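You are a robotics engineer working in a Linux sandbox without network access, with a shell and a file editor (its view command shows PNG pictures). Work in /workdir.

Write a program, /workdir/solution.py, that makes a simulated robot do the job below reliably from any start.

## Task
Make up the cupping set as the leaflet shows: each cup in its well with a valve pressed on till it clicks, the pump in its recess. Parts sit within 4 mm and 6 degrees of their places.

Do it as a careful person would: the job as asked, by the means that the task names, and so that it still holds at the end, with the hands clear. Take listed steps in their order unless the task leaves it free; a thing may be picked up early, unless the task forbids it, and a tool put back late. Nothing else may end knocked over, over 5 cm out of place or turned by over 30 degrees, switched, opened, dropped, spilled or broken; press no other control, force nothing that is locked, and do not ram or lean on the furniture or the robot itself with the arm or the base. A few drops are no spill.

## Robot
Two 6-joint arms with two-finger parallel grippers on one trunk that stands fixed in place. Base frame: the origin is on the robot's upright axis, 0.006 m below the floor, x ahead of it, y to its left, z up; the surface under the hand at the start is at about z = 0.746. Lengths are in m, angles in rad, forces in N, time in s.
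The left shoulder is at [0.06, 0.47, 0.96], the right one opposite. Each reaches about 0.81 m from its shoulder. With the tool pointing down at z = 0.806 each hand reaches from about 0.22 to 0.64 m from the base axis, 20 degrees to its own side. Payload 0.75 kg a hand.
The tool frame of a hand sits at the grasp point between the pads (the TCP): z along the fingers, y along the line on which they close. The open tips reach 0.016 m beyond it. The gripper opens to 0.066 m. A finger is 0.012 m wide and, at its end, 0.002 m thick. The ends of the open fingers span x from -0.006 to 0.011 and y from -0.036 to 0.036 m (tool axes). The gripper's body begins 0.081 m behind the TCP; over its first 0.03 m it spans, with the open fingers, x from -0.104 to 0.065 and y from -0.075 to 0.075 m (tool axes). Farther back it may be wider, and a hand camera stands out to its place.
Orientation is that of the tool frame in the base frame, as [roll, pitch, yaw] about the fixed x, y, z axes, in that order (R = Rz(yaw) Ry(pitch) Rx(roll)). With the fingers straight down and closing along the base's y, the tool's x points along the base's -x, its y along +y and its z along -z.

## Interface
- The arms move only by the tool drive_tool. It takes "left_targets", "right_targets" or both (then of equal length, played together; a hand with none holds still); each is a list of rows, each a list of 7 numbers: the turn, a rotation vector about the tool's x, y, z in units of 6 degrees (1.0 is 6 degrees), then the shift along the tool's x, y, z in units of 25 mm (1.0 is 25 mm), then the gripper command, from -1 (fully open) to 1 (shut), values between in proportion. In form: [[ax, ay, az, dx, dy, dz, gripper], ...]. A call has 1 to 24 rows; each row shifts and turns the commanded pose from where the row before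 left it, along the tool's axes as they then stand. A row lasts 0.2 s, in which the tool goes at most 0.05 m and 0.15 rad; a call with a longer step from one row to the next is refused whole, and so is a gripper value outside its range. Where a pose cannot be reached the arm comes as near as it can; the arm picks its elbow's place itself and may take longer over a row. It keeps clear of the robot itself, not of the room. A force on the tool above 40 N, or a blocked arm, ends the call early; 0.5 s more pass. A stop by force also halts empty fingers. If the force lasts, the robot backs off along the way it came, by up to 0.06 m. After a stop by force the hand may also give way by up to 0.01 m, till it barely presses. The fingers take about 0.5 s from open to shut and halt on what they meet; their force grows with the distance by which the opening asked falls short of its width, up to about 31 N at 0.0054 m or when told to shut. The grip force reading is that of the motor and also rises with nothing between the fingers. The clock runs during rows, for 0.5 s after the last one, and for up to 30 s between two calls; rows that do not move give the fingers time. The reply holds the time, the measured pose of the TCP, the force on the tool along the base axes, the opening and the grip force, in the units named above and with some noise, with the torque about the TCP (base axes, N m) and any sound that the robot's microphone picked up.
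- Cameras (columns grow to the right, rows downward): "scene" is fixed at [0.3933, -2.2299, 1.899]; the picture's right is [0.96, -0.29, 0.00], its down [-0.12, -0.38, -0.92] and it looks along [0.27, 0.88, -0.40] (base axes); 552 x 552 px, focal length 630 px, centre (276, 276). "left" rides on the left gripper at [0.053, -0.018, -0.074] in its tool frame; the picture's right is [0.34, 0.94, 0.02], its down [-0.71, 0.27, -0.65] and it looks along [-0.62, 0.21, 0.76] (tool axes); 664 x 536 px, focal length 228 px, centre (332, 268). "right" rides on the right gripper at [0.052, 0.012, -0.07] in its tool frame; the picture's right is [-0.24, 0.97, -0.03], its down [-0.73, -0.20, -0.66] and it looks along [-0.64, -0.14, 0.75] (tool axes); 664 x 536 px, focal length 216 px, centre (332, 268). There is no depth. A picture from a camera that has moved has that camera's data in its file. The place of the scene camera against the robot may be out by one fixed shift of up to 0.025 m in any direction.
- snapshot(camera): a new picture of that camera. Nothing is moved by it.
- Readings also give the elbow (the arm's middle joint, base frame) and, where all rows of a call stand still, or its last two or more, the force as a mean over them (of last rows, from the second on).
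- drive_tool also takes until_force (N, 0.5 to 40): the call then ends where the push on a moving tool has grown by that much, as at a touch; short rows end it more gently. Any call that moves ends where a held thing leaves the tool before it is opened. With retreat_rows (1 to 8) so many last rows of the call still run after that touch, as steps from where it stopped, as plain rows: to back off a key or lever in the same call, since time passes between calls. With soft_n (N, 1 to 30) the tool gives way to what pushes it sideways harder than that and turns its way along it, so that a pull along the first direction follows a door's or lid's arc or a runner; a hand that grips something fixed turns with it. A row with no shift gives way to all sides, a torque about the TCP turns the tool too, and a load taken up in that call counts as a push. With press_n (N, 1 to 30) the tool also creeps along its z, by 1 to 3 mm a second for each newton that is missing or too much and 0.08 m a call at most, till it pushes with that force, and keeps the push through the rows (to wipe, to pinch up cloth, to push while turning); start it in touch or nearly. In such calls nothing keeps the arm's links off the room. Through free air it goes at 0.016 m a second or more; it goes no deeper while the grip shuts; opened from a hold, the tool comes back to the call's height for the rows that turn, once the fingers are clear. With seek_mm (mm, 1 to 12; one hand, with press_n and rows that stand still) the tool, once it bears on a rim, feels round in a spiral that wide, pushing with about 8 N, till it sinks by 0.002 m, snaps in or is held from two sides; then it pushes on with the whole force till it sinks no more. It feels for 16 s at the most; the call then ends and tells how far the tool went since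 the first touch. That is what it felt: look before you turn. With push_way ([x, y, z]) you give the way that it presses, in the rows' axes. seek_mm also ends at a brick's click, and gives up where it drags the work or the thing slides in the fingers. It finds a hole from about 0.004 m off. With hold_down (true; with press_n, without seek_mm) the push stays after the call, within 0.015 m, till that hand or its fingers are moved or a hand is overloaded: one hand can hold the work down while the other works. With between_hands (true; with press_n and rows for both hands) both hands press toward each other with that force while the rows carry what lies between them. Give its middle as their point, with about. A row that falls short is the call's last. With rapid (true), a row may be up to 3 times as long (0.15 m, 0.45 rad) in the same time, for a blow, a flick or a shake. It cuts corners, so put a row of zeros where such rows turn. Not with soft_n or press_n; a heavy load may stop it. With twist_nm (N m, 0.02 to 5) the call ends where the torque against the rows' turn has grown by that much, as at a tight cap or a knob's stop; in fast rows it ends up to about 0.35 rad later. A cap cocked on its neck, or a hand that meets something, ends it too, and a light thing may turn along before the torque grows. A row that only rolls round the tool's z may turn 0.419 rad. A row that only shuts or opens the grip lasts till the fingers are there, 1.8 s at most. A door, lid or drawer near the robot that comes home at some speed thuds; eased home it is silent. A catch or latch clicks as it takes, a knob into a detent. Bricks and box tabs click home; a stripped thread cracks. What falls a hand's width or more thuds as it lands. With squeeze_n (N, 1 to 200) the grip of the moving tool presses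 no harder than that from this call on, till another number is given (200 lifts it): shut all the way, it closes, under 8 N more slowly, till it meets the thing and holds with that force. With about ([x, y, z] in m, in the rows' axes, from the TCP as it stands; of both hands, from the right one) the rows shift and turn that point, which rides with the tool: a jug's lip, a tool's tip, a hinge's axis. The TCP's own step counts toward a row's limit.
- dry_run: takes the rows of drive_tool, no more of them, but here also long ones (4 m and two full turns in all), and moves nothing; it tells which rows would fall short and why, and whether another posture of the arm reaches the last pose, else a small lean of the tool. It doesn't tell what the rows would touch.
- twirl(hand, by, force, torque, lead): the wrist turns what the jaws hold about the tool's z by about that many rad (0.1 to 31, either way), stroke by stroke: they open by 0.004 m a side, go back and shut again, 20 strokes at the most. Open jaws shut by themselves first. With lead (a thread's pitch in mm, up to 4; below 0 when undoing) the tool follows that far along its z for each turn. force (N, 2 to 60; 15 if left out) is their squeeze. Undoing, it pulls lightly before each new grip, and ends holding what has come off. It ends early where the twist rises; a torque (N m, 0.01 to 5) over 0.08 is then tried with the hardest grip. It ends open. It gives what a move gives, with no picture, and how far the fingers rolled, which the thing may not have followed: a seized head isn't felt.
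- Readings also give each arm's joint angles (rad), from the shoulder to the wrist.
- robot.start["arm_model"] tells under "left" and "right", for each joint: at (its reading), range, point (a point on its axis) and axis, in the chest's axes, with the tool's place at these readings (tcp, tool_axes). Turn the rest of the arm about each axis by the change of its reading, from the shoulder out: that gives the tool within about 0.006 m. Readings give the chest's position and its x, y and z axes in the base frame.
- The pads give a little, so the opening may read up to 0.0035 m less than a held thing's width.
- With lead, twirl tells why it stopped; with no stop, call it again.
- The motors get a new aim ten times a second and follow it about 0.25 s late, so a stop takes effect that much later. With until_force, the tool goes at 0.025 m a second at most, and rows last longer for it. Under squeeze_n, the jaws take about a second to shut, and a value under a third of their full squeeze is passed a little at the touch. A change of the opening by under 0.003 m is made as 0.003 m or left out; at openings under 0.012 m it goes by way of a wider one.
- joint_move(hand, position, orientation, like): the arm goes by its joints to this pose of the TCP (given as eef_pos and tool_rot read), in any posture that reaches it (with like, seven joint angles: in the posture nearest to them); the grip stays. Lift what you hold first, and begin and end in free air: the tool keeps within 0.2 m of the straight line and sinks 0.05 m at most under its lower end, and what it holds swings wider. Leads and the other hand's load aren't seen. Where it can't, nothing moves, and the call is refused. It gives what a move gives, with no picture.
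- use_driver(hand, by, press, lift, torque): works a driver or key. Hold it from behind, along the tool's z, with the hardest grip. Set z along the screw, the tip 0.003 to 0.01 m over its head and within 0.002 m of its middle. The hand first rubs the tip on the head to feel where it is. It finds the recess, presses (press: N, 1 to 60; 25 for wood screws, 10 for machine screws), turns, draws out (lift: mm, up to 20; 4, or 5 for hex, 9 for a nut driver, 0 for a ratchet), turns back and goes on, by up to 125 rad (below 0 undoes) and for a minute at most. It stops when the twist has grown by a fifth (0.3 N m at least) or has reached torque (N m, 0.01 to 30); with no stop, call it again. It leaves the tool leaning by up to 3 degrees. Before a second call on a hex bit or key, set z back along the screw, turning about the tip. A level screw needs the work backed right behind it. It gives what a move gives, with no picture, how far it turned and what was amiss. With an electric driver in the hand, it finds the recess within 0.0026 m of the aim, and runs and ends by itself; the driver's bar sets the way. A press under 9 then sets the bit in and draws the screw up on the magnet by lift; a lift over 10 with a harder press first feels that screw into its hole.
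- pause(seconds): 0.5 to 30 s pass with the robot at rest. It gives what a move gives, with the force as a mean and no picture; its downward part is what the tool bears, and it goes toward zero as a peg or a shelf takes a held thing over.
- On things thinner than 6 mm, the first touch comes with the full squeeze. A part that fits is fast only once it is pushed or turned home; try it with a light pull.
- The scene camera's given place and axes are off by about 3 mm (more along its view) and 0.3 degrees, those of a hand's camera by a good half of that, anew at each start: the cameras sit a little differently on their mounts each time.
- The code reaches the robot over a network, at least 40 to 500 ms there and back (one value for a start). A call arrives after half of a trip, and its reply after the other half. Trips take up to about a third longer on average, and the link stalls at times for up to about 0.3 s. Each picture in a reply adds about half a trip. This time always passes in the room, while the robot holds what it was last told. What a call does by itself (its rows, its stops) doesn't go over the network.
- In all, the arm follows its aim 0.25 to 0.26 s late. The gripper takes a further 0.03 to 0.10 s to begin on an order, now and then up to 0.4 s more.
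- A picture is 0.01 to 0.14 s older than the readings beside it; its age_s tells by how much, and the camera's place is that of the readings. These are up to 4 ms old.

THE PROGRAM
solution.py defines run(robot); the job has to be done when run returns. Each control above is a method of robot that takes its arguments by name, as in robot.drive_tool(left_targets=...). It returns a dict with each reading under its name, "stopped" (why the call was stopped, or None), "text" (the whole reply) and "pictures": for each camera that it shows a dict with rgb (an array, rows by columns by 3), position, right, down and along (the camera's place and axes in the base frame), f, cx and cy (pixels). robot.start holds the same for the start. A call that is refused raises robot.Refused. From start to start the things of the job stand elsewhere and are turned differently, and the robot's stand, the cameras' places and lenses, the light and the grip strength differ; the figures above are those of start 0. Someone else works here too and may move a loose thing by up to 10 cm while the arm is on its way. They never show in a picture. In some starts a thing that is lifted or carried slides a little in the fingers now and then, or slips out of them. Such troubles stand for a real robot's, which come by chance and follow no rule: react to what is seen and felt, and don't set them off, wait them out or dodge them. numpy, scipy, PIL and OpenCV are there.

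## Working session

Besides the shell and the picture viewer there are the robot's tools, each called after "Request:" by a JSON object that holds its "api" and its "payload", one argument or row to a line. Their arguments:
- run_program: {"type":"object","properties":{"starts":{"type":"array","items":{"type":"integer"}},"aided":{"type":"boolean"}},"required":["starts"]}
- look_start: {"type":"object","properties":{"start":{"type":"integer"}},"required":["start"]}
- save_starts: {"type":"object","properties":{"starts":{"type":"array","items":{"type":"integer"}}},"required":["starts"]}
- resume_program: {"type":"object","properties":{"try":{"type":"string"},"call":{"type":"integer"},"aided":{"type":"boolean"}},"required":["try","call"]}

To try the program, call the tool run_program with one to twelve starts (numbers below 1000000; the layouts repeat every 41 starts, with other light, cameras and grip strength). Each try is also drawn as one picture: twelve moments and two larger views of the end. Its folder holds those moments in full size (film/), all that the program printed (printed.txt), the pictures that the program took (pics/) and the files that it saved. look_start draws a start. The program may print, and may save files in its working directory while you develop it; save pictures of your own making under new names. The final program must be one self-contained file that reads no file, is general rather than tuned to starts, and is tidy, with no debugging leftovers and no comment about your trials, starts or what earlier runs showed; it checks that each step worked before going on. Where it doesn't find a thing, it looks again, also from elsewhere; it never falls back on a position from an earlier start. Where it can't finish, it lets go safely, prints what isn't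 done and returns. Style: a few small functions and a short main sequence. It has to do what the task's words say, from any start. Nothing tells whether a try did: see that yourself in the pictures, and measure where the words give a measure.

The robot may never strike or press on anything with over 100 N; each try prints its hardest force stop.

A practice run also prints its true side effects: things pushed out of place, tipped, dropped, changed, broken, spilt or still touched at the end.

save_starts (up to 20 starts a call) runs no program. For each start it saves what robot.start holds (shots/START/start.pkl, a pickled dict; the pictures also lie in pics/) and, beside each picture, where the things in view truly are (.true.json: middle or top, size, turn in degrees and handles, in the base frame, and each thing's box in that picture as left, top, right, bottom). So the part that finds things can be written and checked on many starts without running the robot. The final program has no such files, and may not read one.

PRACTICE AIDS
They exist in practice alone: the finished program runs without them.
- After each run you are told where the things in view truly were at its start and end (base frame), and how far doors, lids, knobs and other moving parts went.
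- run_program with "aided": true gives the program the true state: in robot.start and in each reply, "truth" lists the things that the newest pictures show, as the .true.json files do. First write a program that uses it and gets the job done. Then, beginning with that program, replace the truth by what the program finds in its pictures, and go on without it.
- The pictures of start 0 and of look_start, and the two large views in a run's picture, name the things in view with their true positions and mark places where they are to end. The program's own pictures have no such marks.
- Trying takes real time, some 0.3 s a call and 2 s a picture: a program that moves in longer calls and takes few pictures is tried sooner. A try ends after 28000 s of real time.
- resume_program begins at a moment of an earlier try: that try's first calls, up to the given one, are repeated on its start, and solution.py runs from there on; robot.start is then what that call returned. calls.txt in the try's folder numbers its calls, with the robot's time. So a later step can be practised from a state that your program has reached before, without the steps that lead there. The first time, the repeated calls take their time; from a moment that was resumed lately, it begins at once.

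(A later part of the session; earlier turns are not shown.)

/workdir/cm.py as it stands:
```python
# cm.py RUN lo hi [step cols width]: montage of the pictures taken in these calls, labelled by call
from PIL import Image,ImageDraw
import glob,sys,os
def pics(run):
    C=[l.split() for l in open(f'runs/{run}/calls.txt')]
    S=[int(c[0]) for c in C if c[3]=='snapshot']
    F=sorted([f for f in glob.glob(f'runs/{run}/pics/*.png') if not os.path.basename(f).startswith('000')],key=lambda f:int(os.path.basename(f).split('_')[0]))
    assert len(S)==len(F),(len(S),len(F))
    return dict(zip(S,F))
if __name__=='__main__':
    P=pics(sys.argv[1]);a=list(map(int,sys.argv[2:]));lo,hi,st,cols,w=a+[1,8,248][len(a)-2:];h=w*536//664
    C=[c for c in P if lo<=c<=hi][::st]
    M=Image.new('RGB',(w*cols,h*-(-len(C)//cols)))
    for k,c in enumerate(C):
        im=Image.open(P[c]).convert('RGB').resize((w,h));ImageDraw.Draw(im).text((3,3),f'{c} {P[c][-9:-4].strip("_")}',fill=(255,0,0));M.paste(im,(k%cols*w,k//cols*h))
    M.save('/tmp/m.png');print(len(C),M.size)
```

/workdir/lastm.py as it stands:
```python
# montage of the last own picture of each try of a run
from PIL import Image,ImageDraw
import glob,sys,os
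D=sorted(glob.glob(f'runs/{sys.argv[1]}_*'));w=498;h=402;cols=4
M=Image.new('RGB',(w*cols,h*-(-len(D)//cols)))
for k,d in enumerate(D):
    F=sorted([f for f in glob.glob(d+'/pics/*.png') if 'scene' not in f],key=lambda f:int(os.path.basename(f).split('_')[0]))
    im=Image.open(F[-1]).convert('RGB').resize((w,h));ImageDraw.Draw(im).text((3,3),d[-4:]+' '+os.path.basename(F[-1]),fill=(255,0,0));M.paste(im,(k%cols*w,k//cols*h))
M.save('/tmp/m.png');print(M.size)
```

View /tmp/m.png

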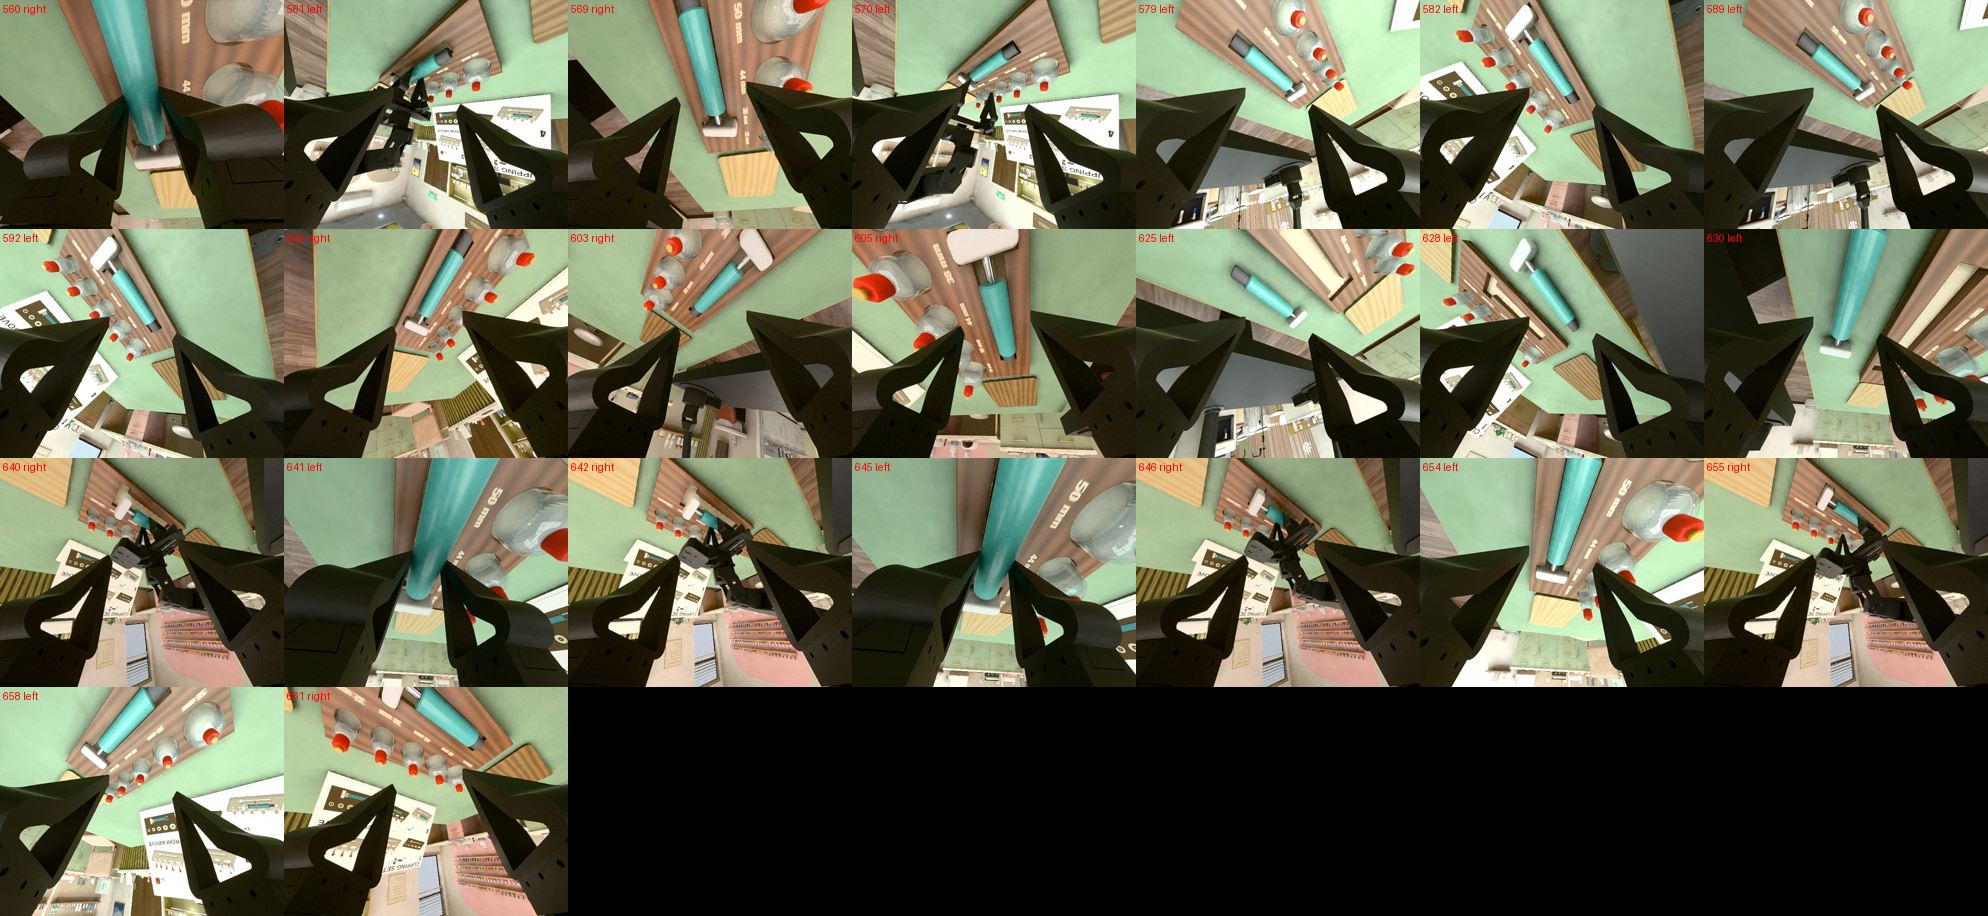

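```bash
cd /workdir && python3 cm.py 055_start2068 540 571 1 4 498; grep -n "def " src/80_job.py src/70*.py | cut -c1-140
```

```text
10 (1992, 1206)
src/80_job.py:3:def pick(bench, plan, views):
src/80_job.py:28:def release(arm):
src/80_job.py:38:def measure_hold(arm, views, correction):
src/80_job.py:54:def set_down(bench, arm, tool):
src/80_job.py:68:def aim_at(bench, arm, seat):
src/80_job.py:98:def press(arm):
src/80_job.py:113:def slide_in(bench, arm, seat):
src/80_job.py:115:    def go_to(height, **options):
src/80_job.py:118:    def sinks_to(height, play):
src/80_job.py:149:def put_in(bench, plan):
src/80_job.py:171:def recover(bench):
src/80_job.py:186:def choose_move(bench, seat):
src/80_job.py:191:    def aside(part):
src/80_job.py:195:    def cost_without(other):
src/80_job.py:222:def move_part(bench, part, seat, direct, arm):
src/80_job.py:244:def advance(bench, seat):
src/80_job.py:257:def attempt(bench, step, *arguments):
src/80_job.py:273:def fill(bench):
src/80_job.py:275:    def priority(seat):
src/80_job.py:288:def survey(bench):
src/80_job.py:299:def inspect(bench):
src/80_job.py:313:def withdraw(bench):
src/80_job.py:318:def run(robot):
src/70_find.py:3:def spot_holder(bench):
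src/70_find.py:17:def find_holder(bench):
src/70_find.py:42:def follow_holder(bench):
src/70_find.py:57:def recognise(bench, parts, views, demand):
src/70_find.py:77:def seek(bench, parts, near):
src/70_find.py:96:def refine(part, views, slack, guesses=(), fresh=None):
src/70_find.py:112:def check_size(bench, cup, views):
src/70_find.py:114:    def likeness(part):
src/70_find.py:123:def study(bench, part, arm):
src/70_find.py:136:def offset(kind, pose, goal):
src/70_find.py:143:def register(bench, view):
src/70_find.py:154:def line_up(bench, views):
src/70_find.py:163:def centre_on(cup, view):
src/70_find.py:170:def sits_in(bench, part, seat):
src/70_find.py:177:def confirm(bench, seat, views):
```

View /tmp/m.png

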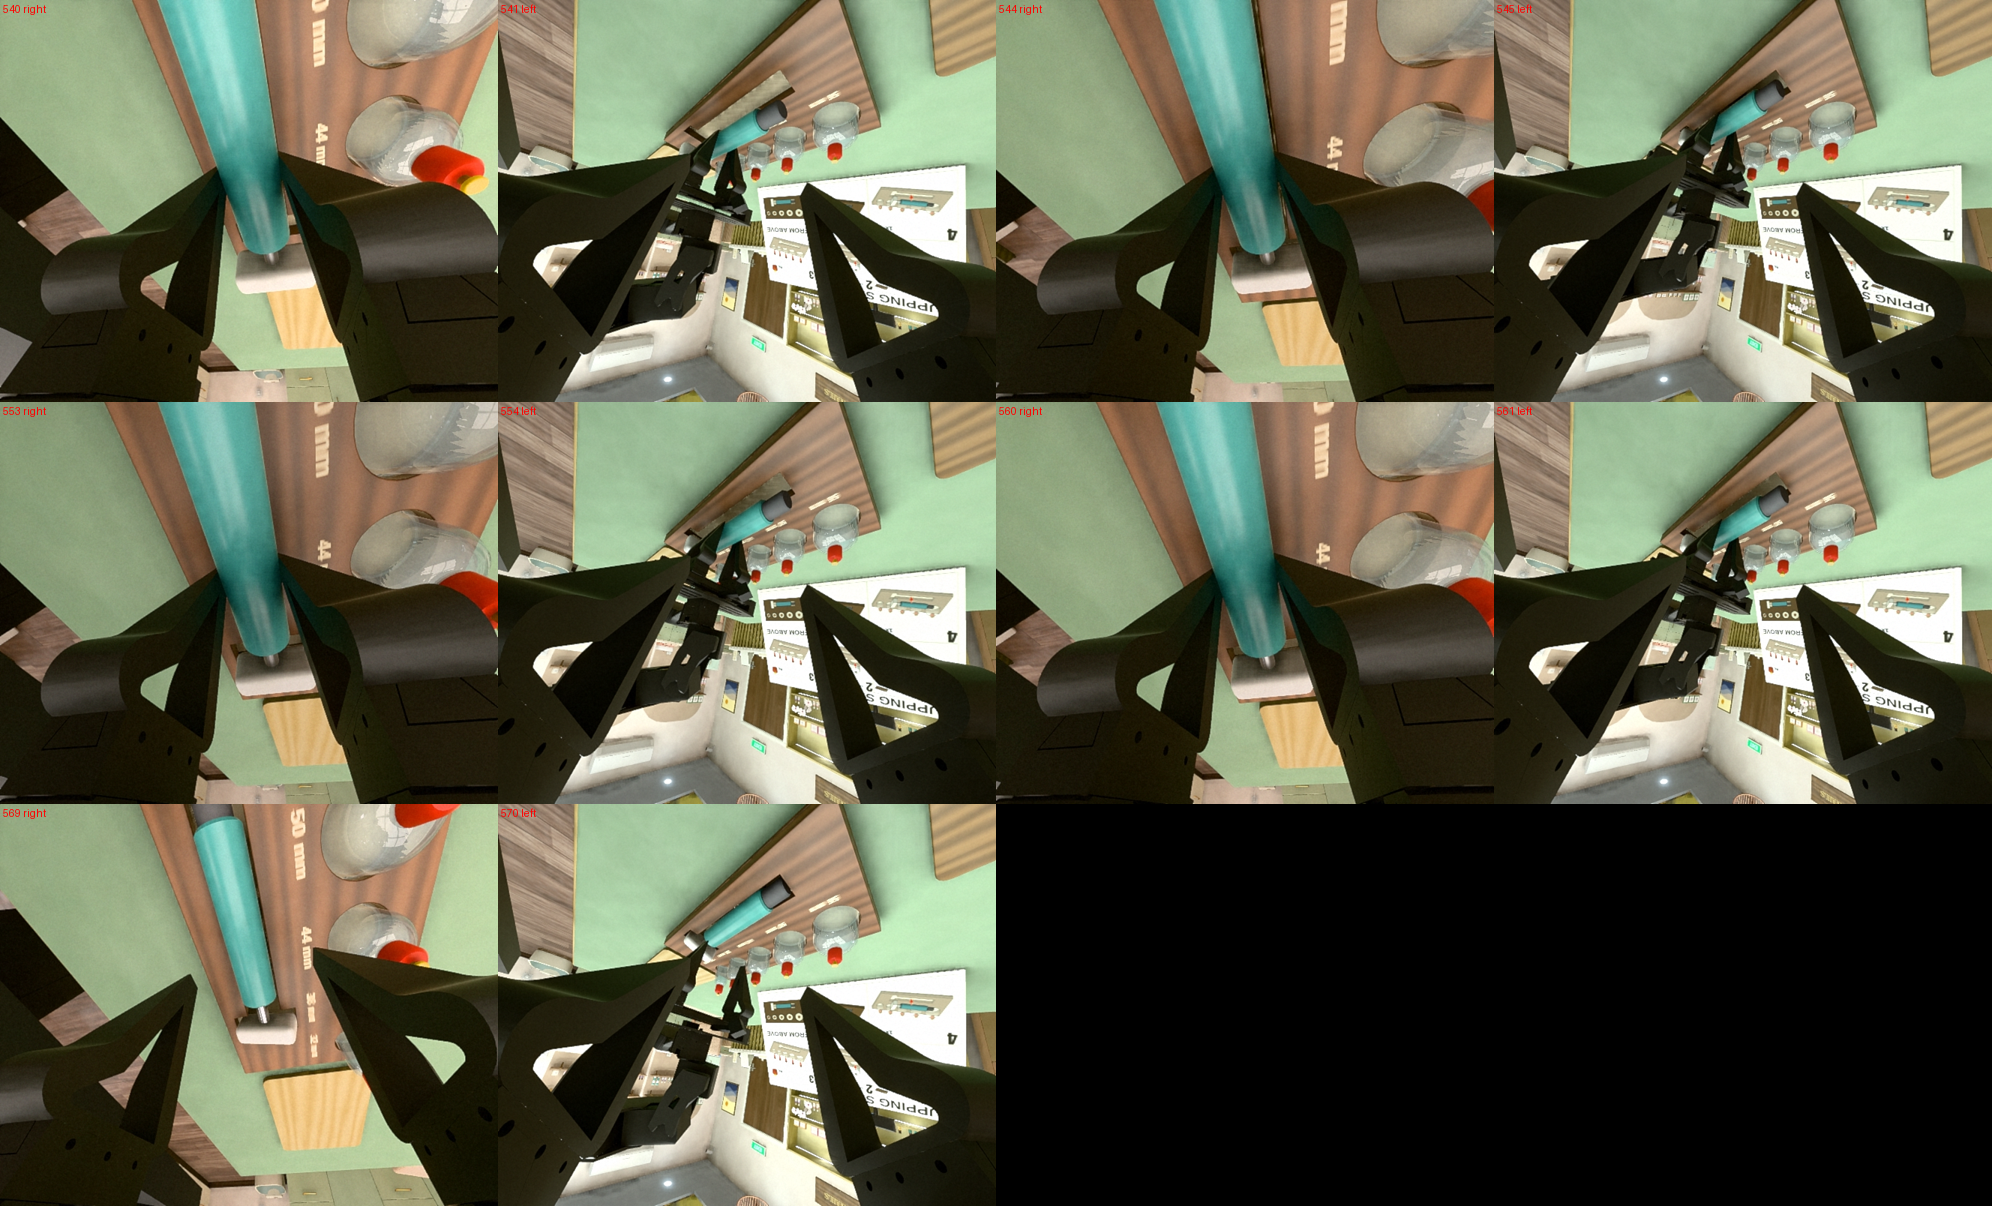

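Request:
{"api": "run_program", "payload": {
  "starts": [2071,2072,2073,2074,2075,2076,2077,2078]
}}

```text
start 2071: the program ran to its end; ended at 1490 s after 748 calls; force stops 0; side effects: none; picture: runs/056_start2071/film.png
truly, at the start (base frame, m): cupping holder middle [0.429, 0.39, 0.746], turned -55.0 degrees; broad vacuum cup middle [0.296, 0.598, 0.776], turned 36.0 degrees; large vacuum cup middle [0.199, 0.606, 0.776], turned -51.0 degrees; medium vacuum cup middle [0.216, 0.694, 0.776], turned -73.0 degrees; small vacuum cup middle [0.252, 0.542, 0.776], turned -49.0 degrees; slim vacuum cup middle [0.151, 0.682, 0.776], turned 150.0 degrees; hand pump middle [0.603, 0.119, 0.759], turned -58.0 degrees; red valve middle [0.625, -0.084, 0.743], turned 151.0 degrees; red valve middle [0.558, 0.247, 0.743], turned 170.0 degrees; red valve middle [0.526, 0.227, 0.743], turned -159.0 degrees; red valve middle [0.583, 0.077, 0.752], turned -18.0 degrees; red valve middle [0.56, 0.01, 0.752], turned -71.0 degrees; vacuum cup board middle [0.232, 0.633, 0.739], turned -49.0 degrees
truly, at the end (base frame, m): cupping holder middle [0.429, 0.39, 0.746], turned -55.0 degrees; broad vacuum cup middle [0.395, 0.507, 0.775], turned 15.0 degrees; large vacuum cup middle [0.435, 0.451, 0.775], turned -49.0 degrees; medium vacuum cup middle [0.471, 0.398, 0.775], turned -139.0 degrees; small vacuum cup middle [0.504, 0.351, 0.775], turned -101.0 degrees; slim vacuum cup middle [0.535, 0.308, 0.775], turned 64.0 degrees; hand pump middle [0.394, 0.362, 0.758], turned -54.0 degrees; red valve middle [0.395, 0.507, 0.809], turned 71.0 degrees; red valve middle [0.435, 0.451, 0.809], turned 81.0 degrees; red valve middle [0.471, 0.398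, 0.809], turned 158.0 degrees; red valve middle [0.535, 0.308, 0.809], turned 146.0 degrees; red valve middle [0.504, 0.351, 0.809], turned 180.0 degrees; vacuum cup board middle [0.232, 0.633, 0.739], turned -49.0 degrees
Setback: the valve on the small cup does not go in.
The set is made up.

start 2072: the program ran to its end; ended at 1353 s after 633 calls; force stops 0; side effects: none; picture: runs/056_start2072/film.png
truly, at the start (base frame, m): cupping holder middle [0.488, -0.015, 0.745], turned -94.0 degrees; broad vacuum cup middle [0.545, 0.272, 0.775], turned -12.0 degrees; large vacuum cup middle [0.435, 0.298, 0.775], turned -93.0 degrees; medium vacuum cup middle [0.557, 0.377, 0.775], turned -32.0 degrees; small vacuum cup middle [0.431, 0.214, 0.775], turned -93.0 degrees; slim vacuum cup middle [0.419, 0.386, 0.775], turned -148.0 degrees; hand pump middle [0.499, -0.312, 0.758], turned -93.0 degrees; red valve middle [0.45, -0.442, 0.752], turned 88.0 degrees; red valve middle [0.388, -0.309, 0.754], turned 90.0 degrees; red valve middle [0.374, -0.343, 0.754], turned -45.0 degrees; red valve middle [0.375, -0.402, 0.752], turned 30.0 degrees; red valve middle [0.412, -0.426, 0.752], turned -115.0 degrees; vacuum cup board middle [0.48, 0.293, 0.739], turned -93.0 degrees; valve board middle [0.436, -0.357, 0.739], turned -90.0 degrees
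truly, at the end (base frame, m): cupping holder middle [0.488, -0.015, 0.745], turned -94.0 degrees; broad vacuum cup middle [0.536, 0.097, 0.774], turned -30.0 degrees; large vacuum cup middle [0.532, 0.028, 0.774], turned 27.0 degrees; medium vacuum cup middle [0.527, -0.035, 0.774], turned -88.0 degrees; small vacuum cup middle [0.523, -0.092, 0.774], turned -137.0 degrees; slim vacuum cup middle [0.518, -0.145, 0.774], turned 142.0 degrees; hand pump middle [0.444, -0.014, 0.757], turned -95.0 degrees; red valve middle [0.523, -0.092, 0.808], turned -124.0 degrees; red valve middle [0.532, 0.028, 0.808], turned -90.0 degrees; red valve middle [0.518, -0.145, 0.808], turned -32.0 degrees; red valve middle [0.536, 0.097, 0.808], turned 158.0 degrees; red valve middle [0.527, -0.035, 0.808], turned 119.0 degrees; valve board middle [0.436, -0.357, 0.739], turned -90.0 degrees; vacuum cup board middle [0.48, 0.293, 0.739], turned -93.0 degrees
Setback: the valve is not where it was expected.
The set is made up.

start 2073: the program ran to its end; ended at 1212 s after 571 calls; force stops 0; side effects: none; picture: runs/056_start2073/film.png
truly, at the start (base frame, m): cupping holder middle [0.371, 0.081, 0.744], turned -77.0 degrees; broad vacuum cup middle [0.319, 0.396, 0.774], turned 124.0 degrees; large vacuum cup middle [0.231, 0.356, 0.774], turned -76.0 degrees; medium vacuum cup middle [0.283, 0.468, 0.774], turned 57.0 degrees; small vacuum cup middle [0.251, 0.274, 0.774], turned -76.0 degrees; slim vacuum cup middle [0.192, 0.433, 0.774], turned -167.0 degrees; hand pump middle [0.511, -0.362, 0.757], turned 83.0 degrees; red valve middle [0.393, -0.308, 0.75], turned -20.0 degrees; red valve middle [0.389, -0.09, 0.741], turned 73.0 degrees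; red valve middle [0.339, -0.301, 0.741], turned -151.0 degrees; red valve middle [0.35, -0.363, 0.741], turned 126.0 degrees; red valve middle [0.47, -0.209, 0.75], turned -35.0 degrees; valve board middle [0.422, -0.247, 0.737], turned -78.0 degrees; vacuum cup board middle [0.275, 0.365, 0.737], turned -76.0 degrees
truly, at the end (base frame, m): cupping holder middle [0.371, 0.081, 0.744], turned -77.0 degrees; broad vacuum cup middle [0.385, 0.203, 0.773], turned 99.0 degrees; large vacuum cup middle [0.401, 0.136, 0.773], turned -98.0 degrees; medium vacuum cup middle [0.416, 0.073, 0.773], turned -29.0 degrees; small vacuum cup middle [0.428, 0.017, 0.773], turned 22.0 degrees; slim vacuum cup middle [0.44, -0.032, 0.773], turned 40.0 degrees; hand pump middle [0.329, 0.071, 0.756], turned -76.0 degrees; red valve middle [0.416, 0.073, 0.807], turned -144.0 degrees; red valve middle [0.385, 0.203, 0.807], turned -24.0 degrees; red valve middle [0.401, 0.136, 0.807], turned -49.0 degrees; red valve middle [0.44, -0.032, 0.807], turned -173.0 degrees; red valve middle [0.428, 0.017, 0.807], turned -112.0 degrees; vacuum cup board middle [0.275, 0.365, 0.737], turned -76.0 degrees; valve board middle [0.423, -0.248, 0.737], turned -79.0 degrees
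The set is made up.

start 2074: the program ran to its end; ended at 1391 s after 686 calls; force stops 0; side effects: none; picture: runs/056_start2074/film.png
truly, at the start (base frame, m): cupping holder middle [0.393, -0.114, 0.747], turned -96.0 degrees; broad vacuum cup middle [0.446, 0.152, 0.777], turned 105.0 degrees; large vacuum cup middle [0.362, 0.197, 0.777], turned -84.0 degrees; medium vacuum cup middle [0.452, 0.276, 0.777], turned -37.0 degrees; small vacuum cup middle [0.371, 0.114, 0.777], turned -84.0 degrees; slim vacuum cup middle [0.33, 0.259, 0.777], turned 29.0 degrees; hand pump middle [0.366, -0.395, 0.76], turned 69.0 degrees; red valve middle [0.301, -0.304, 0.756], turned 85.0 degrees; red valve middle [0.296, -0.351, 0.756], turned 85.0 degrees; red valve middle [0.315, -0.415, 0.753], turned 35.0 degrees; red valve middle [0.242, -0.467, 0.744], turned -127.0 degrees; red valve middle [0.341, -0.575, 0.744], turned 14.0 degrees; vacuum cup board middle [0.407, 0.2, 0.74], turned -84.0 degrees; valve board middle [0.339, -0.404, 0.74], turned -95.0 degrees; cupping set leaflet middle [0.642, -0.226, 0.868], turned -98.0 degrees
truly, at the end (base frame, m): cupping holder middle [0.393, -0.114, 0.747], turned -96.0 degrees; broad vacuum cup middle [0.444, -0.003, 0.776], turned 84.0 degrees; large vacuum cup middle [0.438, -0.074, 0.776], turned 37.0 degrees; medium vacuum cup middle [0.432, -0.136, 0.776], turned -121.0 degrees; small vacuum cup middle [0.427, -0.194, 0.776], turned -93.0 degrees; slim vacuum cup middle [0.422, -0.245, 0.776], turned -40.0 degrees; hand pump middle [0.349, -0.112, 0.759], turned -95.0 degrees; red valve middle [0.438, -0.074, 0.81], turned 95.0 degrees; red valve middle [0.444, -0.003, 0.81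], turned -31.0 degrees; red valve middle [0.427, -0.194, 0.81], turned -102.0 degrees; red valve middle [0.422, -0.245, 0.81], turned -164.0 degrees; red valve middle [0.432, -0.136, 0.81], turned -12.0 degrees; valve board middle [0.339, -0.404, 0.74], turned -95.0 degrees; vacuum cup board middle [0.407, 0.2, 0.74], turned -84.0 degrees; cupping set leaflet middle [0.642, -0.226, 0.868], turned -98.0 degrees
Setback: the small cup is not where it was expected.
The set is made up.

start 2075: the program ran to its end; ended at 1317 s after 633 calls; force stops 0; side effects: none; picture: runs/056_start2075/film.png
truly, at the start (base frame, m): cupping holder middle [0.545, -0.088, 0.748], turned -102.0 degrees; broad vacuum cup middle [0.656, 0.19, 0.778], turned 68.0 degrees; large vacuum cup middle [0.553, 0.239, 0.778], turned -106.0 degrees; medium vacuum cup middle [0.629, 0.285, 0.778], turned 62.0 degrees; small vacuum cup middle [0.529, 0.158, 0.778], turned -106.0 degrees; slim vacuum cup middle [0.572, 0.327, 0.778], turned 59.0 degrees; hand pump middle [0.507, -0.508, 0.761], turned -130.0 degrees; red valve middle [0.526, -0.35, 0.754], turned -84.0 degrees; red valve middle [0.545, -0.313, 0.754], turned -45.0 degrees; red valve middle [0.433, -0.374, 0.757], turned 73.0 degrees; red valve middle [0.412, -0.464, 0.754], turned -64.0 degrees; red valve middle [0.41, -0.506, 0.746], turned -99.0 degrees; valve board middle [0.479, -0.388, 0.742], turned -107.0 degrees
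truly, at the end (base frame, m): cupping holder middle [0.545, -0.088, 0.748], turned -102.0 degrees; broad vacuum cup middle [0.608, 0.015, 0.777], turned 14.0 degrees; large vacuum cup middle [0.594, -0.052, 0.777], turned -146.0 degrees; medium vacuum cup middle [0.581, -0.113, 0.777], turned 13.0 degrees; small vacuum cup middle [0.569, -0.169, 0.777], turned -143.0 degrees; slim vacuum cup middle [0.559, -0.22, 0.777], turned 0.0 degrees; hand pump middle [0.501, -0.079, 0.76], turned -102.0 degrees; red valve middle [0.581, -0.113, 0.811], turned 155.0 degrees; red valve middle [0.594, -0.052, 0.811], turned -169.0 degrees; red valve middle [0.608, 0.015, 0.811], turned 101.0 degrees; red valve middle [0.569, -0.169, 0.811], turned 166.0 degrees; red valve middle [0.559, -0.22, 0.811], turned 159.0 degrees; valve board middle [0.479, -0.388, 0.742], turned -107.0 degrees
The set is made up.

start 2076: the program ran to its end; ended at 1322 s after 636 calls; force stops 0; side effects: none; picture: runs/056_start2076/film.png
truly, at the start (base frame, m): cupping holder middle [0.471, -0.003, 0.745], turned -89.0 degrees; broad vacuum cup middle [0.503, 0.282, 0.775], turned 66.0 degrees; large vacuum cup middle [0.386, 0.319, 0.775], turned -81.0 degrees; medium vacuum cup middle [0.422, 0.379, 0.775], turned 33.0 degrees; small vacuum cup middle [0.4, 0.236, 0.775], turned -81.0 degrees; slim vacuum cup middle [0.361, 0.395, 0.775], turned -83.0 degrees; hand pump middle [0.504, -0.316, 0.758], turned 111.0 degrees; red valve middle [0.396, -0.317, 0.751], turned 17.0 degrees; red valve middle [0.434, -0.411, 0.751], turned -104.0 degrees; red valve middle [0.379, -0.441, 0.742], turned 146.0 degrees; red valve middle [0.385, -0.257, 0.742], turned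 -93.0 degrees; red valve middle [0.453, -0.348, 0.751], turned -2.0 degrees; valve board middle [0.467, -0.319, 0.738], turned -94.0 degrees; vacuum cup board middle [0.431, 0.324, 0.738], turned -81.0 degrees; cupping set leaflet middle [0.717, -0.062, 0.866], turned -77.0 degrees
truly, at the end (base frame, m): cupping holder middle [0.471, -0.003, 0.745], turned -89.0 degrees; broad vacuum cup middle [0.508, 0.112, 0.774], turned 53.0 degrees; large vacuum cup middle [0.509, 0.045, 0.774], turned -71.0 degrees; medium vacuum cup middle [0.512, -0.021, 0.774], turned 147.0 degrees; small vacuum cup middle [0.513, -0.077, 0.774], turned -122.0 degrees; slim vacuum cup middle [0.514, -0.13, 0.774], turned -150.0 degrees; hand pump middle [0.427, -0.005, 0.757], turned -88.0 degrees; red valve middle [0.509, 0.045, 0.808], turned 122.0 degrees; red valve middle [0.513, -0.077, 0.808], turned -123.0 degrees; red valve middle [0.508, 0.112, 0.808], turned 130.0 degrees; red valve middle [0.514, -0.13, 0.808], turned -157.0 degrees; red valve middle [0.512, -0.021, 0.808], turned -119.0 degrees; vacuum cup board middle [0.431, 0.324, 0.738], turned -81.0 degrees; valve board middle [0.467, -0.317, 0.738], turned -94.0 degrees
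The set is made up.

start 2077: the program ran to its end; ended at 1343 s after 637 calls; force stops 0; side effects: none; picture: runs/056_start2077/film.png
truly, at the start (base frame, m): cupping holder middle [0.432, -0.003, 0.746], turned -82.0 degrees; broad vacuum cup middle [0.431, 0.255, 0.776], turned -103.0 degrees; large vacuum cup middle [0.316, 0.316, 0.776], turned -82.0 degrees; medium vacuum cup middle [0.212, 0.381, 0.756], turned 69.0 degrees; small vacuum cup middle [0.328, 0.233, 0.776], turned -82.0 degrees; slim vacuum cup middle [0.299, 0.385, 0.776], turned 148.0 degrees; hand pump middle [0.494, -0.308, 0.759], turned -74.0 degrees; red valve middle [0.4, -0.378, 0.752], turned 155.0 degrees; red valve middle [0.403, -0.262, 0.755], turned 99.0 degrees; red valve middle [0.397, -0.322, 0.752], turned 37.0 degrees; red valve middle [0.482, -0.417, 0.752], turned -123.0 degrees; red valve middle [0.436, -0.459, 0.743], turned -62.0 degrees; valve board middle [0.458, -0.302, 0.739], turned -81.0 degrees; vacuum cup board middle [0.36, 0.32, 0.739], turned -82.0 degrees; cupping set leaflet middle [0.7, 0.085, 0.868], turned -93.0 degrees
truly, at the end (base frame, m): cupping holder middle [0.431, -0.002, 0.746], turned -82.0 degrees; broad vacuum cup middle [0.455, 0.117, 0.775], turned -115.0 degrees; large vacuum cup middle [0.465, 0.047, 0.775], turned -57.0 degrees; medium vacuum cup middle [0.473, -0.014, 0.775], turned -133.0 degrees; small vacuum cup middle [0.482, -0.072, 0.775], turned 97.0 degrees; slim vacuum cup middle [0.49, -0.123, 0.775], turned 57.0 degrees; hand pump middle [0.388, -0.009, 0.758], turned -82.0 degrees; red valve middle [0.482, -0.072, 0.809], turned -126.0 degrees; red valve middle [0.473, -0.014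, 0.809], turned 88.0 degrees; red valve middle [0.455, 0.117, 0.809], turned 40.0 degrees; red valve middle [0.49, -0.123, 0.809], turned -146.0 degrees; red valve middle [0.465, 0.047, 0.809], turned -34.0 degrees; vacuum cup board middle [0.36, 0.32, 0.739], turned -82.0 degrees; valve board middle [0.458, -0.302, 0.739], turned -81.0 degrees
Setback: the valve is not where it was expected.
Setback: the pump is not in place.
The set is made up.

start 2078: the program ran to its end; ended at 1150 s after 581 calls; force stops 0; side effects: none; picture: runs/056_start2078/film.png
truly, at the start (base frame, m): cupping holder middle [0.457, 0.007, 0.742], turned -78.0 degrees; broad vacuum cup middle [0.419, 0.302, 0.772], turned -136.0 degrees; large vacuum cup middle [0.344, 0.311, 0.772], turned -68.0 degrees; medium vacuum cup middle [0.393, 0.396, 0.772], turned 158.0 degrees; small vacuum cup middle [0.376, 0.233, 0.772], turned -68.0 degrees; slim vacuum cup middle [0.306, 0.367, 0.772], turned 67.0 degrees; hand pump middle [0.6, -0.255, 0.749], turned 112.0 degrees; red valve middle [0.443, -0.218, 0.751], turned 103.0 degrees; red valve middle [0.505, -0.423, 0.748], turned -18.0 degrees; red valve middle [0.474, -0.321, 0.751], turned -81.0 degrees; red valve middle [0.515, -0.329, 0.748], turned -58.0 degrees; red valve middle [0.377, -0.359, 0.739], turned 53.0 degrees; valve board middle [0.512, -0.301, 0.735], turned -77.0 degrees; vacuum cup board middle [0.386, 0.326, 0.735], turned -68.0 degrees
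truly, at the end (base frame, m): cupping holder middle [0.461, 0.008, 0.742], turned -77.0 degrees; broad vacuum cup middle [0.475, 0.128, 0.771], turned -141.0 degrees; large vacuum cup middle [0.489, 0.061, 0.771], turned -85.0 degrees; medium vacuum cup middle [0.504, -0.002, 0.771], turned -96.0 degrees; small vacuum cup middle [0.517, -0.056, 0.771], turned -112.0 degrees; slim vacuum cup middle [0.528, -0.107, 0.771], turned 7.0 degrees; hand pump middle [0.417, -0.004, 0.754], turned -77.0 degrees; red valve middle [0.517, -0.056, 0.805], turned 114.0 degrees; red valve middle [0.475, 0.128, 0.805], turned 71.0 degrees; red valve middle [0.504, -0.002, 0.805], turned 86.0 degrees; red valve middle [0.528, -0.107, 0.805], turned -157.0 degrees; red valve middle [0.489, 0.061, 0.805], turned -144.0 degrees; vacuum cup board middle [0.386, 0.326, 0.735], turned -68.0 degrees; valve board middle [0.512, -0.301, 0.735], turned -77.0 degrees
Setback: the valve is not where it was expected.
The set is made up.
```

```bash
cd /workdir && cat >> ends.txt <<'E'
2071 429 390 746 -55 | 395 507 775 435 451 775 471 398 775 504 351 775 535 308 775 | 394 362 758 -54 | 809
2072 488 -15 745 -94 | 536 97 774 532 28 774 527 -35 774 523 -92 774 518 -145 774 | 444 -14 757 -95 | 808
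2073 371 81 744 -77 | 385 203 773 401 136 773 416 73 773 428 17 773 440 -32 773 | 329 71 756 -76 | 807
2074 393 -114 747 -96 | 444 -3 776 438 -74 776 432 -136 776 427 -194 776 422 -245 776 | 349 -112 759 -95 | 810
2075 545 -88 748 -102 | 608 15 777 594 -52 777 581 -113 777 569 -169 777 559 -220 777 | 501 -79 760 -102 | 811
2076 471 -3 745 -89 | 508 112 774 509 45 774 512 -21 774 513 -77 774 514 -130 774 | 427 -5 757 -88 | 808
2077 431 -2 746 -82 | 455 117 775 465 47 775 473 -14 775 482 -72 775 490 -123 775 | 388 -9 758 -82 | 809
2078 461 8 742 -77 | 475 128 771 489 61 771 504 -2 771 517 -56 771 528 -107 771 | 417 -4 754 -77 | 805
E
python3 chk.py 8; python3 lastm.py 056; grep -n joint_move runs/056_start2077/calls.txt runs/056_start2071/calls.txt| cut -c1-150; cat src/80_job.py
```

```text
2071 cups off max 1.1 dz {0.0} pump in holder [  2.9 -44.7] dz 0.0 yaw 1.0 valves dz 0.0
2072 cups off max 1.2 dz {0.0} pump in holder [  2.1 -44. ] dz 0.0 yaw -1.0 valves dz 0.0
2073 cups off max 2.3 dz {0.0} pump in holder [  0.3 -43.2] dz 0.0 yaw 1.0 valves dz 0.0
2074 cups off max 2.5 dz {0.0} pump in holder [  2.6 -44. ] dz 0.0 yaw 1.0 valves dz 0.0
2075 cups off max 1.4 dz {0.0} pump in holder [  0.3 -44.9] dz 0.0 yaw 0.0 valves dz 0.0
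2076 cups off max 2.2 dz {0.0} pump in holder [  1.2 -44. ] dz 0.0 yaw 1.0 valves dz 0.0
2077 cups off max 1.9 dz {0.0} pump in holder [  0.9 -43.6] dz 0.0 yaw 0.0 valves dz 0.0
2078 cups off max 1.5 dz {0.0} pump in holder [  1.8 -45.6] dz 0.0 yaw 0.0 valves dz 0.0
(1992, 804)
runs/056_start2077/calls.txt:1:1 1.8 s joint_move
runs/056_start2077/calls.txt:2:2 3.3 s joint_move
runs/056_start2077/calls.txt:356:356 784.5 s joint_move
runs/056_start2077/calls.txt:359:359 788.8 s joint_move
runs/056_start2077/calls.txt:620:620 1292.5 s joint_move
runs/056_start2077/calls.txt:623:623 1296.9 s joint_move
runs/056_start2071/calls.txt:1:1 1.7 s joint_move
runs/056_start2071/calls.txt:2:2 3.4 s joint_move
runs/056_start2071/calls.txt:422:422 819.1 s joint_move
runs/056_start2071/calls.txt:424:424 821.1 s joint_move
# ---------------------------------------------------------------- handling

def pick(bench, plan, views):
    """Take a part with the planned grip, after a last look at it from above."""
    arm, part, kind = plan.arm, plan.part, plan.part.kind
    grip = inverse(squared(arm, kind, part.pose)) @ plan.pick
    bench.park(bench.other(arm))
    bench.travel(arm, arm.posture(raised(plan.pick, 0.05)))
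    view = arm.look()
    refine(part, views + [view], 0.003, fresh=view)
    tool, arm.opening = squared(arm, kind, part.pose) @ grip, plan.width + PLAY
    arm.place(raised(tool, 0.012 + kind.radius), stride=0.02)
    short = arm.place(raised(tool, -0.001, 0.004 if kind in CUPS else 0), tries=4)[2]
    dbg('at pick', (arm.pose() - tool)[:3, 3] * 1000, arm.sensed('force'))
    if short > 0.006:
        raise Setback(f'the fingers do not get down beside the {kind.name}')
    arm.ease_off()
    arm.open_to(0, squeeze_n=kind.squeeze)
    dbg('shut', arm.sensed('opening'), plan.width, arm.sensed('grasp_force'))
    arm.span, part.pose = float(arm.sensed('opening')), None
    if not min(plan.width, 2 * kind.radius) - 0.0045 < arm.span < plan.width + 0.002:
        arm.open_to(arm.span + PLAY)
        raise Setback(f'the fingers did not close on the {kind.name}')
    arm.part, arm.hold, arm.taken_at = part, inverse(grip), shift(z=0.001) @ arm.pose()
    arm.lift(0.05)


def release(arm):
    """Let go of the held part and lift the hand off it."""
    part, arm.part = arm.part, None
    part.pose = arm.pose() @ arm.hold
    arm.ease_off()
    arm.open_to(float(arm.sensed('opening')) + PLAY + 0.003)
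    arm.lift(0.035 + part.kind.radius)
    arm.opening = FULL_OPENING


def measure_hold(arm, views, correction):
    """See how the part lies in the fingers, where it may have slid or swung."""
    kind, tool = arm.part.kind, correction @ arm.pose()
    unturned = best_fit(kind, [tool @ arm.hold], views, 0.004, (0.003, 0.003, 1e-4, 1e-4))
    swung = tool @ shift(*kind.pinch) @ turn('y', np.linspace(-0.8, 0.8, 7)) @ shift(*-kind.pinch) @ arm.hold
    slid = shift(z=np.array([-0.4, -0.8, -1.2]) * min(kind.radius, 0.02)) @ tool @ arm.hold
    turned = best_fit(kind, [*swung, *slid], views, 0.007, (0.006, 0.006, 0.3, 1e-4))
    doubt = 0.18 if kind is VALVE else 0.06    # the fingers hide much of a valve
    _, pose = turned if turned[0] > max(unturned[0] + doubt, 0.55) else unturned
    dbg('held', [round(match(kind, pose, [v]), 2) for v in views], round(unturned[0], 2), round(turned[0], 2), (pose - tool @ arm.hold)[:3, 3] * 1000, np.degrees(turned[1] - tool @ arm.hold)[:3, 2], 'TURNED' * (pose is turned[1]))
    keep('held', kind, pose, views)
    if match(kind, pose, views, least=10) < 0.35:
        raise Setback(f'the {kind.name} does not show in the fingers')
    arm.hold = inverse(tool) @ pose


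def set_down(bench, arm, tool):
    """Put the held part on the table, with the tool at about this pose."""
    bench.travel(arm, arm.posture(raised(tool, 0.045)))
    arm.place(shift(z=0.015) @ tool, stride=0.02)
    if not arm.bears_down():    # as it does if the part has slid down in the fingers
        arm.place(tool, tries=1, free=False)
    if arm.part.kind in CUPS and (tool @ arm.hold)[2, 2] < 0.7:    # on its side, the least fall rocks a cup over
        for _ in range(3):
            if not arm.bears_down():
                arm.push(-4.5 * UP)
    dbg('set down', (arm.pose() - tool)[:3, 3] * 1000, arm.sensed('force'))
    release(arm)


def aim_at(bench, arm, seat):
    """Look at the held part and its seat with both cameras; gives the part's goal as the arm reckons."""
    views = [arm.look(), bench.other(arm).look()]
    rough, goal = views[0].pose, let_go_pose(bench, seat)
    views[1].hide_fingers(arm, inverse(arm.pose()) @ views[1].pose)
    lined_up = line_up(bench, views)
    if seat.under:
        cup = bench.part_in(seat.under)
        cup.pose = fit(cup.kind, bench.holder @ seat.under.pose, views, 0.002, (0.004, 0.002, 0.02, 1e-4))
        dbg('cup', [round(match(cup.kind, cup.pose, [v]), 2) for v in views], (cup.pose - bench.holder @ seat.under.pose)[:3, 3] * 1000)
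        keep('cup', cup.kind, cup.pose, views)
        if max(match(cup.kind, cup.pose, [view]) for view in views) < 0.3:
            cup.seat = None
            raise Setback(f'{seat.under.name} has left its well')
        if not lined_up[0]:
            for view in views:
                centre_on(cup, view)
        goal = shift(*carry(cup.pose, COLLAR * UP))
    correction = views[0].pose @ inverse(rough)
    measure_hold(arm, views, correction)
    held, goal = arm.pose() @ arm.hold, inverse(correction) @ goal
    across = carry(inverse(goal), goal[:3, 3] + held[:3, 0])
    spin = np.arctan2(across[1], across[0])
    goal = goal @ turn('z', np.pi * round(spin / np.pi) if seat is PUMP_SEAT else spin)
    dbg('body gap', round(1000 * bench.gaps(carry(correction @ goal @ inverse(arm.hold), HAND_BODY)).min(), 1))
    if bench.gaps(carry(correction @ goal @ inverse(arm.hold), HAND_BODY)).min() < -0.001 * arm.part.failures:
        raise Setback(f'the {seat.kind.name} has swung too far in the fingers')
    return goal


def press(arm):
    """Push the held valve down, harder and harder until it clicks, and ease off again."""
    slack = arm.command
    for _ in range(14):
        if arm.clicked() or length(arm.sensed('force')) > 33:
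            break
        arm.push(-4.5 * UP)
    dbg('pressed', _, arm.sensed('force'), arm.clicked())
    arm.drive(arm.rows(arm.command, slack, 0.01))
    arm.command = slack
    if not arm.clicked():    # the fingers may be bearing on the cup, so the valve is left on its stem for a new grip
        release(arm)
        raise Setback('the valve does not click')


def slide_in(bench, arm, seat):
    """Lower the held part into or onto its seat. Whenever it catches, lift it and aim anew, a little to one side."""
    def go_to(height, **options):
        return arm.place(shift(z=height) @ aim, arm.hold, seat is not PUMP_SEAT, **options)[2]

    def sinks_to(height, play):
        short = go_to(height, tries=1, stride=0.003, free=False)
        dbg('sinks', round(1000 * (short + height), 1), arm.sensed('force')[2])
        return short < play + 0.0004 * catches * (seat is PUMP_SEAT)    # the fingers may meet the holder beside it

    bench.sounds.clear()
    drift = np.zeros(2)    # half of what a valve last strayed sideways on its way down; every other aim allows for it
    for catches in range(10):
        aim = aim_at(bench, arm, seat)
        if not catches or offset(seat.kind, arm.pose() @ arm.hold, aim)[0] > 0.004:
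            go_to(seat.depth + 0.005)
            aim = aim_at(bench, arm, seat)
        aim = shift(*0.0006 * np.sqrt(catches) * circle(8)[3 * catches % 8] - catches % 2 * drift) @ aim
        go_to(seat.depth + 0.002, tries=4)
        dbg('above', (arm.pose() @ arm.hold - aim)[:3, 3] * 1000, arm.joints().round(2).tolist())
        sunk = all(map(sinks_to, (seat.depth - 0.006, 0), (0.0047, 0.006) if seat.under else (0.0035, 0.004)))
        dbg('lowered', sunk, (arm.pose() @ arm.hold - aim)[:3, 3] * 1000, arm.sensed('force'))
        if sunk and seat.under:
            aim = aim_at(bench, arm, seat)
            dbg('offset', offset(seat.kind, arm.pose() @ arm.hold, aim) * 1000)
            sunk = offset(seat.kind, arm.pose() @ arm.hold, aim).max() < 0.0065
        if sunk or arm.clicked():
            return
        dbg('CAUGHT')
        off = (arm.pose() @ arm.hold - aim)[:3, 3]
        if seat.under:
            drift = np.clip(off[:2], -0.003, 0.003) / 2
        arm.lift(seat.depth + 0.005 - off[2])
    raise Setback(f'{seat.name} does not go in')


def put_in(bench, plan):
    """Carry the held part to its seat while the other hand watches, let go, and check it."""
    arm, seat, watcher = plan.arm, plan.seat, bench.other(plan.arm)
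    bench.travel(arm, arm.posture(shift(z=seat.depth + 0.024) @ plan.place))
    middle = carry(shift(z=0.005) @ plan.place @ arm.hold, seat.kind.middle * UP)
    bench.view(watcher, middle, 0.15 + 0.4 * seat.kind.height, 0, 0.5 if seat.under else 0.8)
    try:
        slide_in(bench, arm, seat)
        if seat.under and not arm.clicked():
            press(arm)
    except Setback:
        if not arm.clicked():
            raise
    plan.part.seat = seat
    release(arm)
    arm.open_to(FULL_OPENING)
    views = [arm.look(), watcher.look()]
    for view in views:
        register(bench, view)
    confirm(bench, seat, views)


def recover(bench):
    """After a setback: raise both hands, and put back whatever one of them still holds."""
    for arm in bench.arms:
        if bench.holder is not None and arm.pose()[2, 3] < bench.table() + 0.13:
            arm.lift(0.05)
        arm.jump(arm.reading())
        arm.open_to(0 if arm.part else FULL_OPENING)
    for arm in bench.arms:
        if arm.part:
            bench.park(bench.other(arm))
            set_down(bench, arm, arm.taken_at)


# ---------------------------------------------------------------- the job

def choose_move(bench, seat):
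    """The next move for a seat, as its plan, the seat of the part to take, and whether it may go there already.

    A part that has fallen into the seat comes first, and so does one that hems in the part to take.
    """
    def aside(part):
        its_seat = next(seat for seat in SEATS if seat.kind is part.kind and not bench.part_in(seat))
        return plan_move(bench, [part], its_seat, direct=False), its_seat, False

    def cost_without(other):
        pose, other.pose = other.pose, None
        cost = plan_move(bench, [plan.part], seat).cost
        other.pose = pose
        return cost

    lost = [part for part in bench.parts if part.kind is seat.kind and not part.seat and part.pose is None]
    if lost:
        seek(bench, lost, lost[0].last_seen)
    loose, to_seat = [p for p in bench.parts if not p.seat and p.pose is not None], inverse(bench.holder @ seat.pose)
    fallen_in = [part for part in loose if seat.kind.gaps(carry(to_seat @ part.pose, part.kind.skin)).min() < 0.002]
    for part in fallen_in:
        if part.kind is not seat.kind:
            return aside(part)
    parts = fallen_in or [part for part in loose if part.kind is seat.kind]
    if not parts:
        raise Setback(f'no {seat.kind.name} is in sight')
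    plan = plan_move(bench, [part for part in parts if part.failures == min(part.failures for part in parts)], seat)
    others = [(part.gaps(plan.part.middle()[None]), part) for part in loose if part is not plan.part]
    gap, neighbour = min(others, key=first, default=(1, None))
    if plan.cost > 3.5 and gap < 0.04 and cost_without(neighbour) + 0.5 <= plan.cost:
        move = aside(neighbour)
        if move[0].cost + 2 * neighbour.failures < plan.cost:
            return move
    return plan, seat, True


def move_part(bench, part, seat, direct, arm):
    """Look closely at a part with the hand that is to take it, then take it to its seat or to a spot on the way."""
    views = {}
    while arm not in views:
        views[arm] = study(bench, part, arm)
        if not seat.under and sits_in(bench, part, seat):
            part.seat = seat
            return
        plan = plan_move(bench, [part], seat, direct)
        dbg('PLAN', seat.name, round(plan.cost, 2), plan.arm.side, 'OTHER' * (plan.arm is not arm), 'final' if plan.seat else 'relay', plan.width, 'tilts', [round(np.degrees(np.arccos(-t[2, 2])) * -np.sign(t[2, 0])) for t in (plan.pick, plan.place)], plan.pick[:3, 3] * 1000, plan.place[:3, 3] * 1000)
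        if plan.cost == np.inf:
            raise Setback(f'there is no way to grip the {part.kind.name}')
        arm = plan.arm
    pick(bench, plan, views[arm])
    if plan.seat:
        put_in(bench, plan)
    else:
        set_down(bench, plan.arm, plan.place)
        part.moves += 1
        part.failures += part.moves > 2


def advance(bench, seat):
    """Bring a part one move nearer to a seat, or its neighbour out of its way."""
    if any(arm.part for arm in bench.arms):
        raise Setback('a hand is still full')
    follow_holder(bench)
    plan, seat, direct = choose_move(bench, seat)
    try:
        move_part(bench, plan.part, seat, direct, plan.arm if plan.cost < np.inf else bench.nearest(plan.part.middle()))
    except TROUBLES:
        plan.part.failures += 1
        raise


def attempt(bench, step, *arguments):
    """Take a step and tell whether it worked; if it did not, get ready for another."""
    try:
        step(bench, *arguments)
        return True
    except TROUBLES as setback:
        print(f'Setback: {setback}.')
        dbg('SETBACK', setback)
    for _ in range(4):
        with contextlib.suppress(*TROUBLES):
            recover(bench)
            break
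        dbg('SETBACK in recover')
    return False


def fill(bench):
    """Fill the seats: cups, valves, pump. Those hardest to reach go first; one that gives trouble waits a turn."""
    def priority(seat):
        return SEATS.index(seat) // len(CUPS), setbacks[seat] // 2, -bench.reach(carry(bench.holder, seat.pose[:3, 3]))

    setbacks = dict.fromkeys(SEATS, 0)
    for _ in range(6 * len(SEATS)):
        waiting = [seat for seat in SEATS if not bench.part_in(seat) and setbacks[seat] < 8
                   and (not seat.under or bench.part_in(seat.under))]
        if not waiting:
            return
        seat = min(waiting, key=priority)
        setbacks[seat] += not attempt(bench, advance, seat)


def survey(bench):
    """Find the holder, then the valves and the pump, then the cups, looking first beside the holder's ends."""
    for arm in bench.arms:
        arm.jump(PARKED)
    find_holder(bench)
    for part in bench.parts:
        part.last_seen = carry(bench.holder, [-0.32 if part.kind in CUPS else 0.33, 0, 0])
    for parts in (bench.parts[len(CUPS):], bench.parts[:len(CUPS)]):
        seek(bench, parts, parts[0].last_seen)


def inspect(bench):
    """Look the whole set over; a part that does not show in its seat counts as loose again."""
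    follow_holder(bench)
    views = []
    for arm in bench.arms:
        bench.park(bench.other(arm))
        views.append(bench.view(arm, bench.holder[:3, 3] + 0.02 * UP, 0.22, 0, 1))
    line_up(bench, views)
    for seat in [seat if bench.part_in(seat) else seat.under for seat in VALVE_SEATS] + [PUMP_SEAT]:
        if bench.part_in(seat.under or seat):
            with contextlib.suppress(Setback):
                confirm(bench, seat, views)


def withdraw(bench):
    for arm in bench.arms:
        bench.park(arm)


def run(robot):
    bench = Bench(robot)
    if any(attempt(bench, survey) for _ in range(3)):
        fill(bench)
        for _ in range(2):
            if any(attempt(bench, inspect) for _ in range(3)) and all(map(bench.part_in, SEATS)):
                break
            fill(bench)
        any(attempt(bench, withdraw) for _ in range(3))
    undone = [seat.name for seat in SEATS if not bench.part_in(seat)]
    print('Not in place: ' + ', '.join(undone) + '.' if undone else 'The set is made up.')
```

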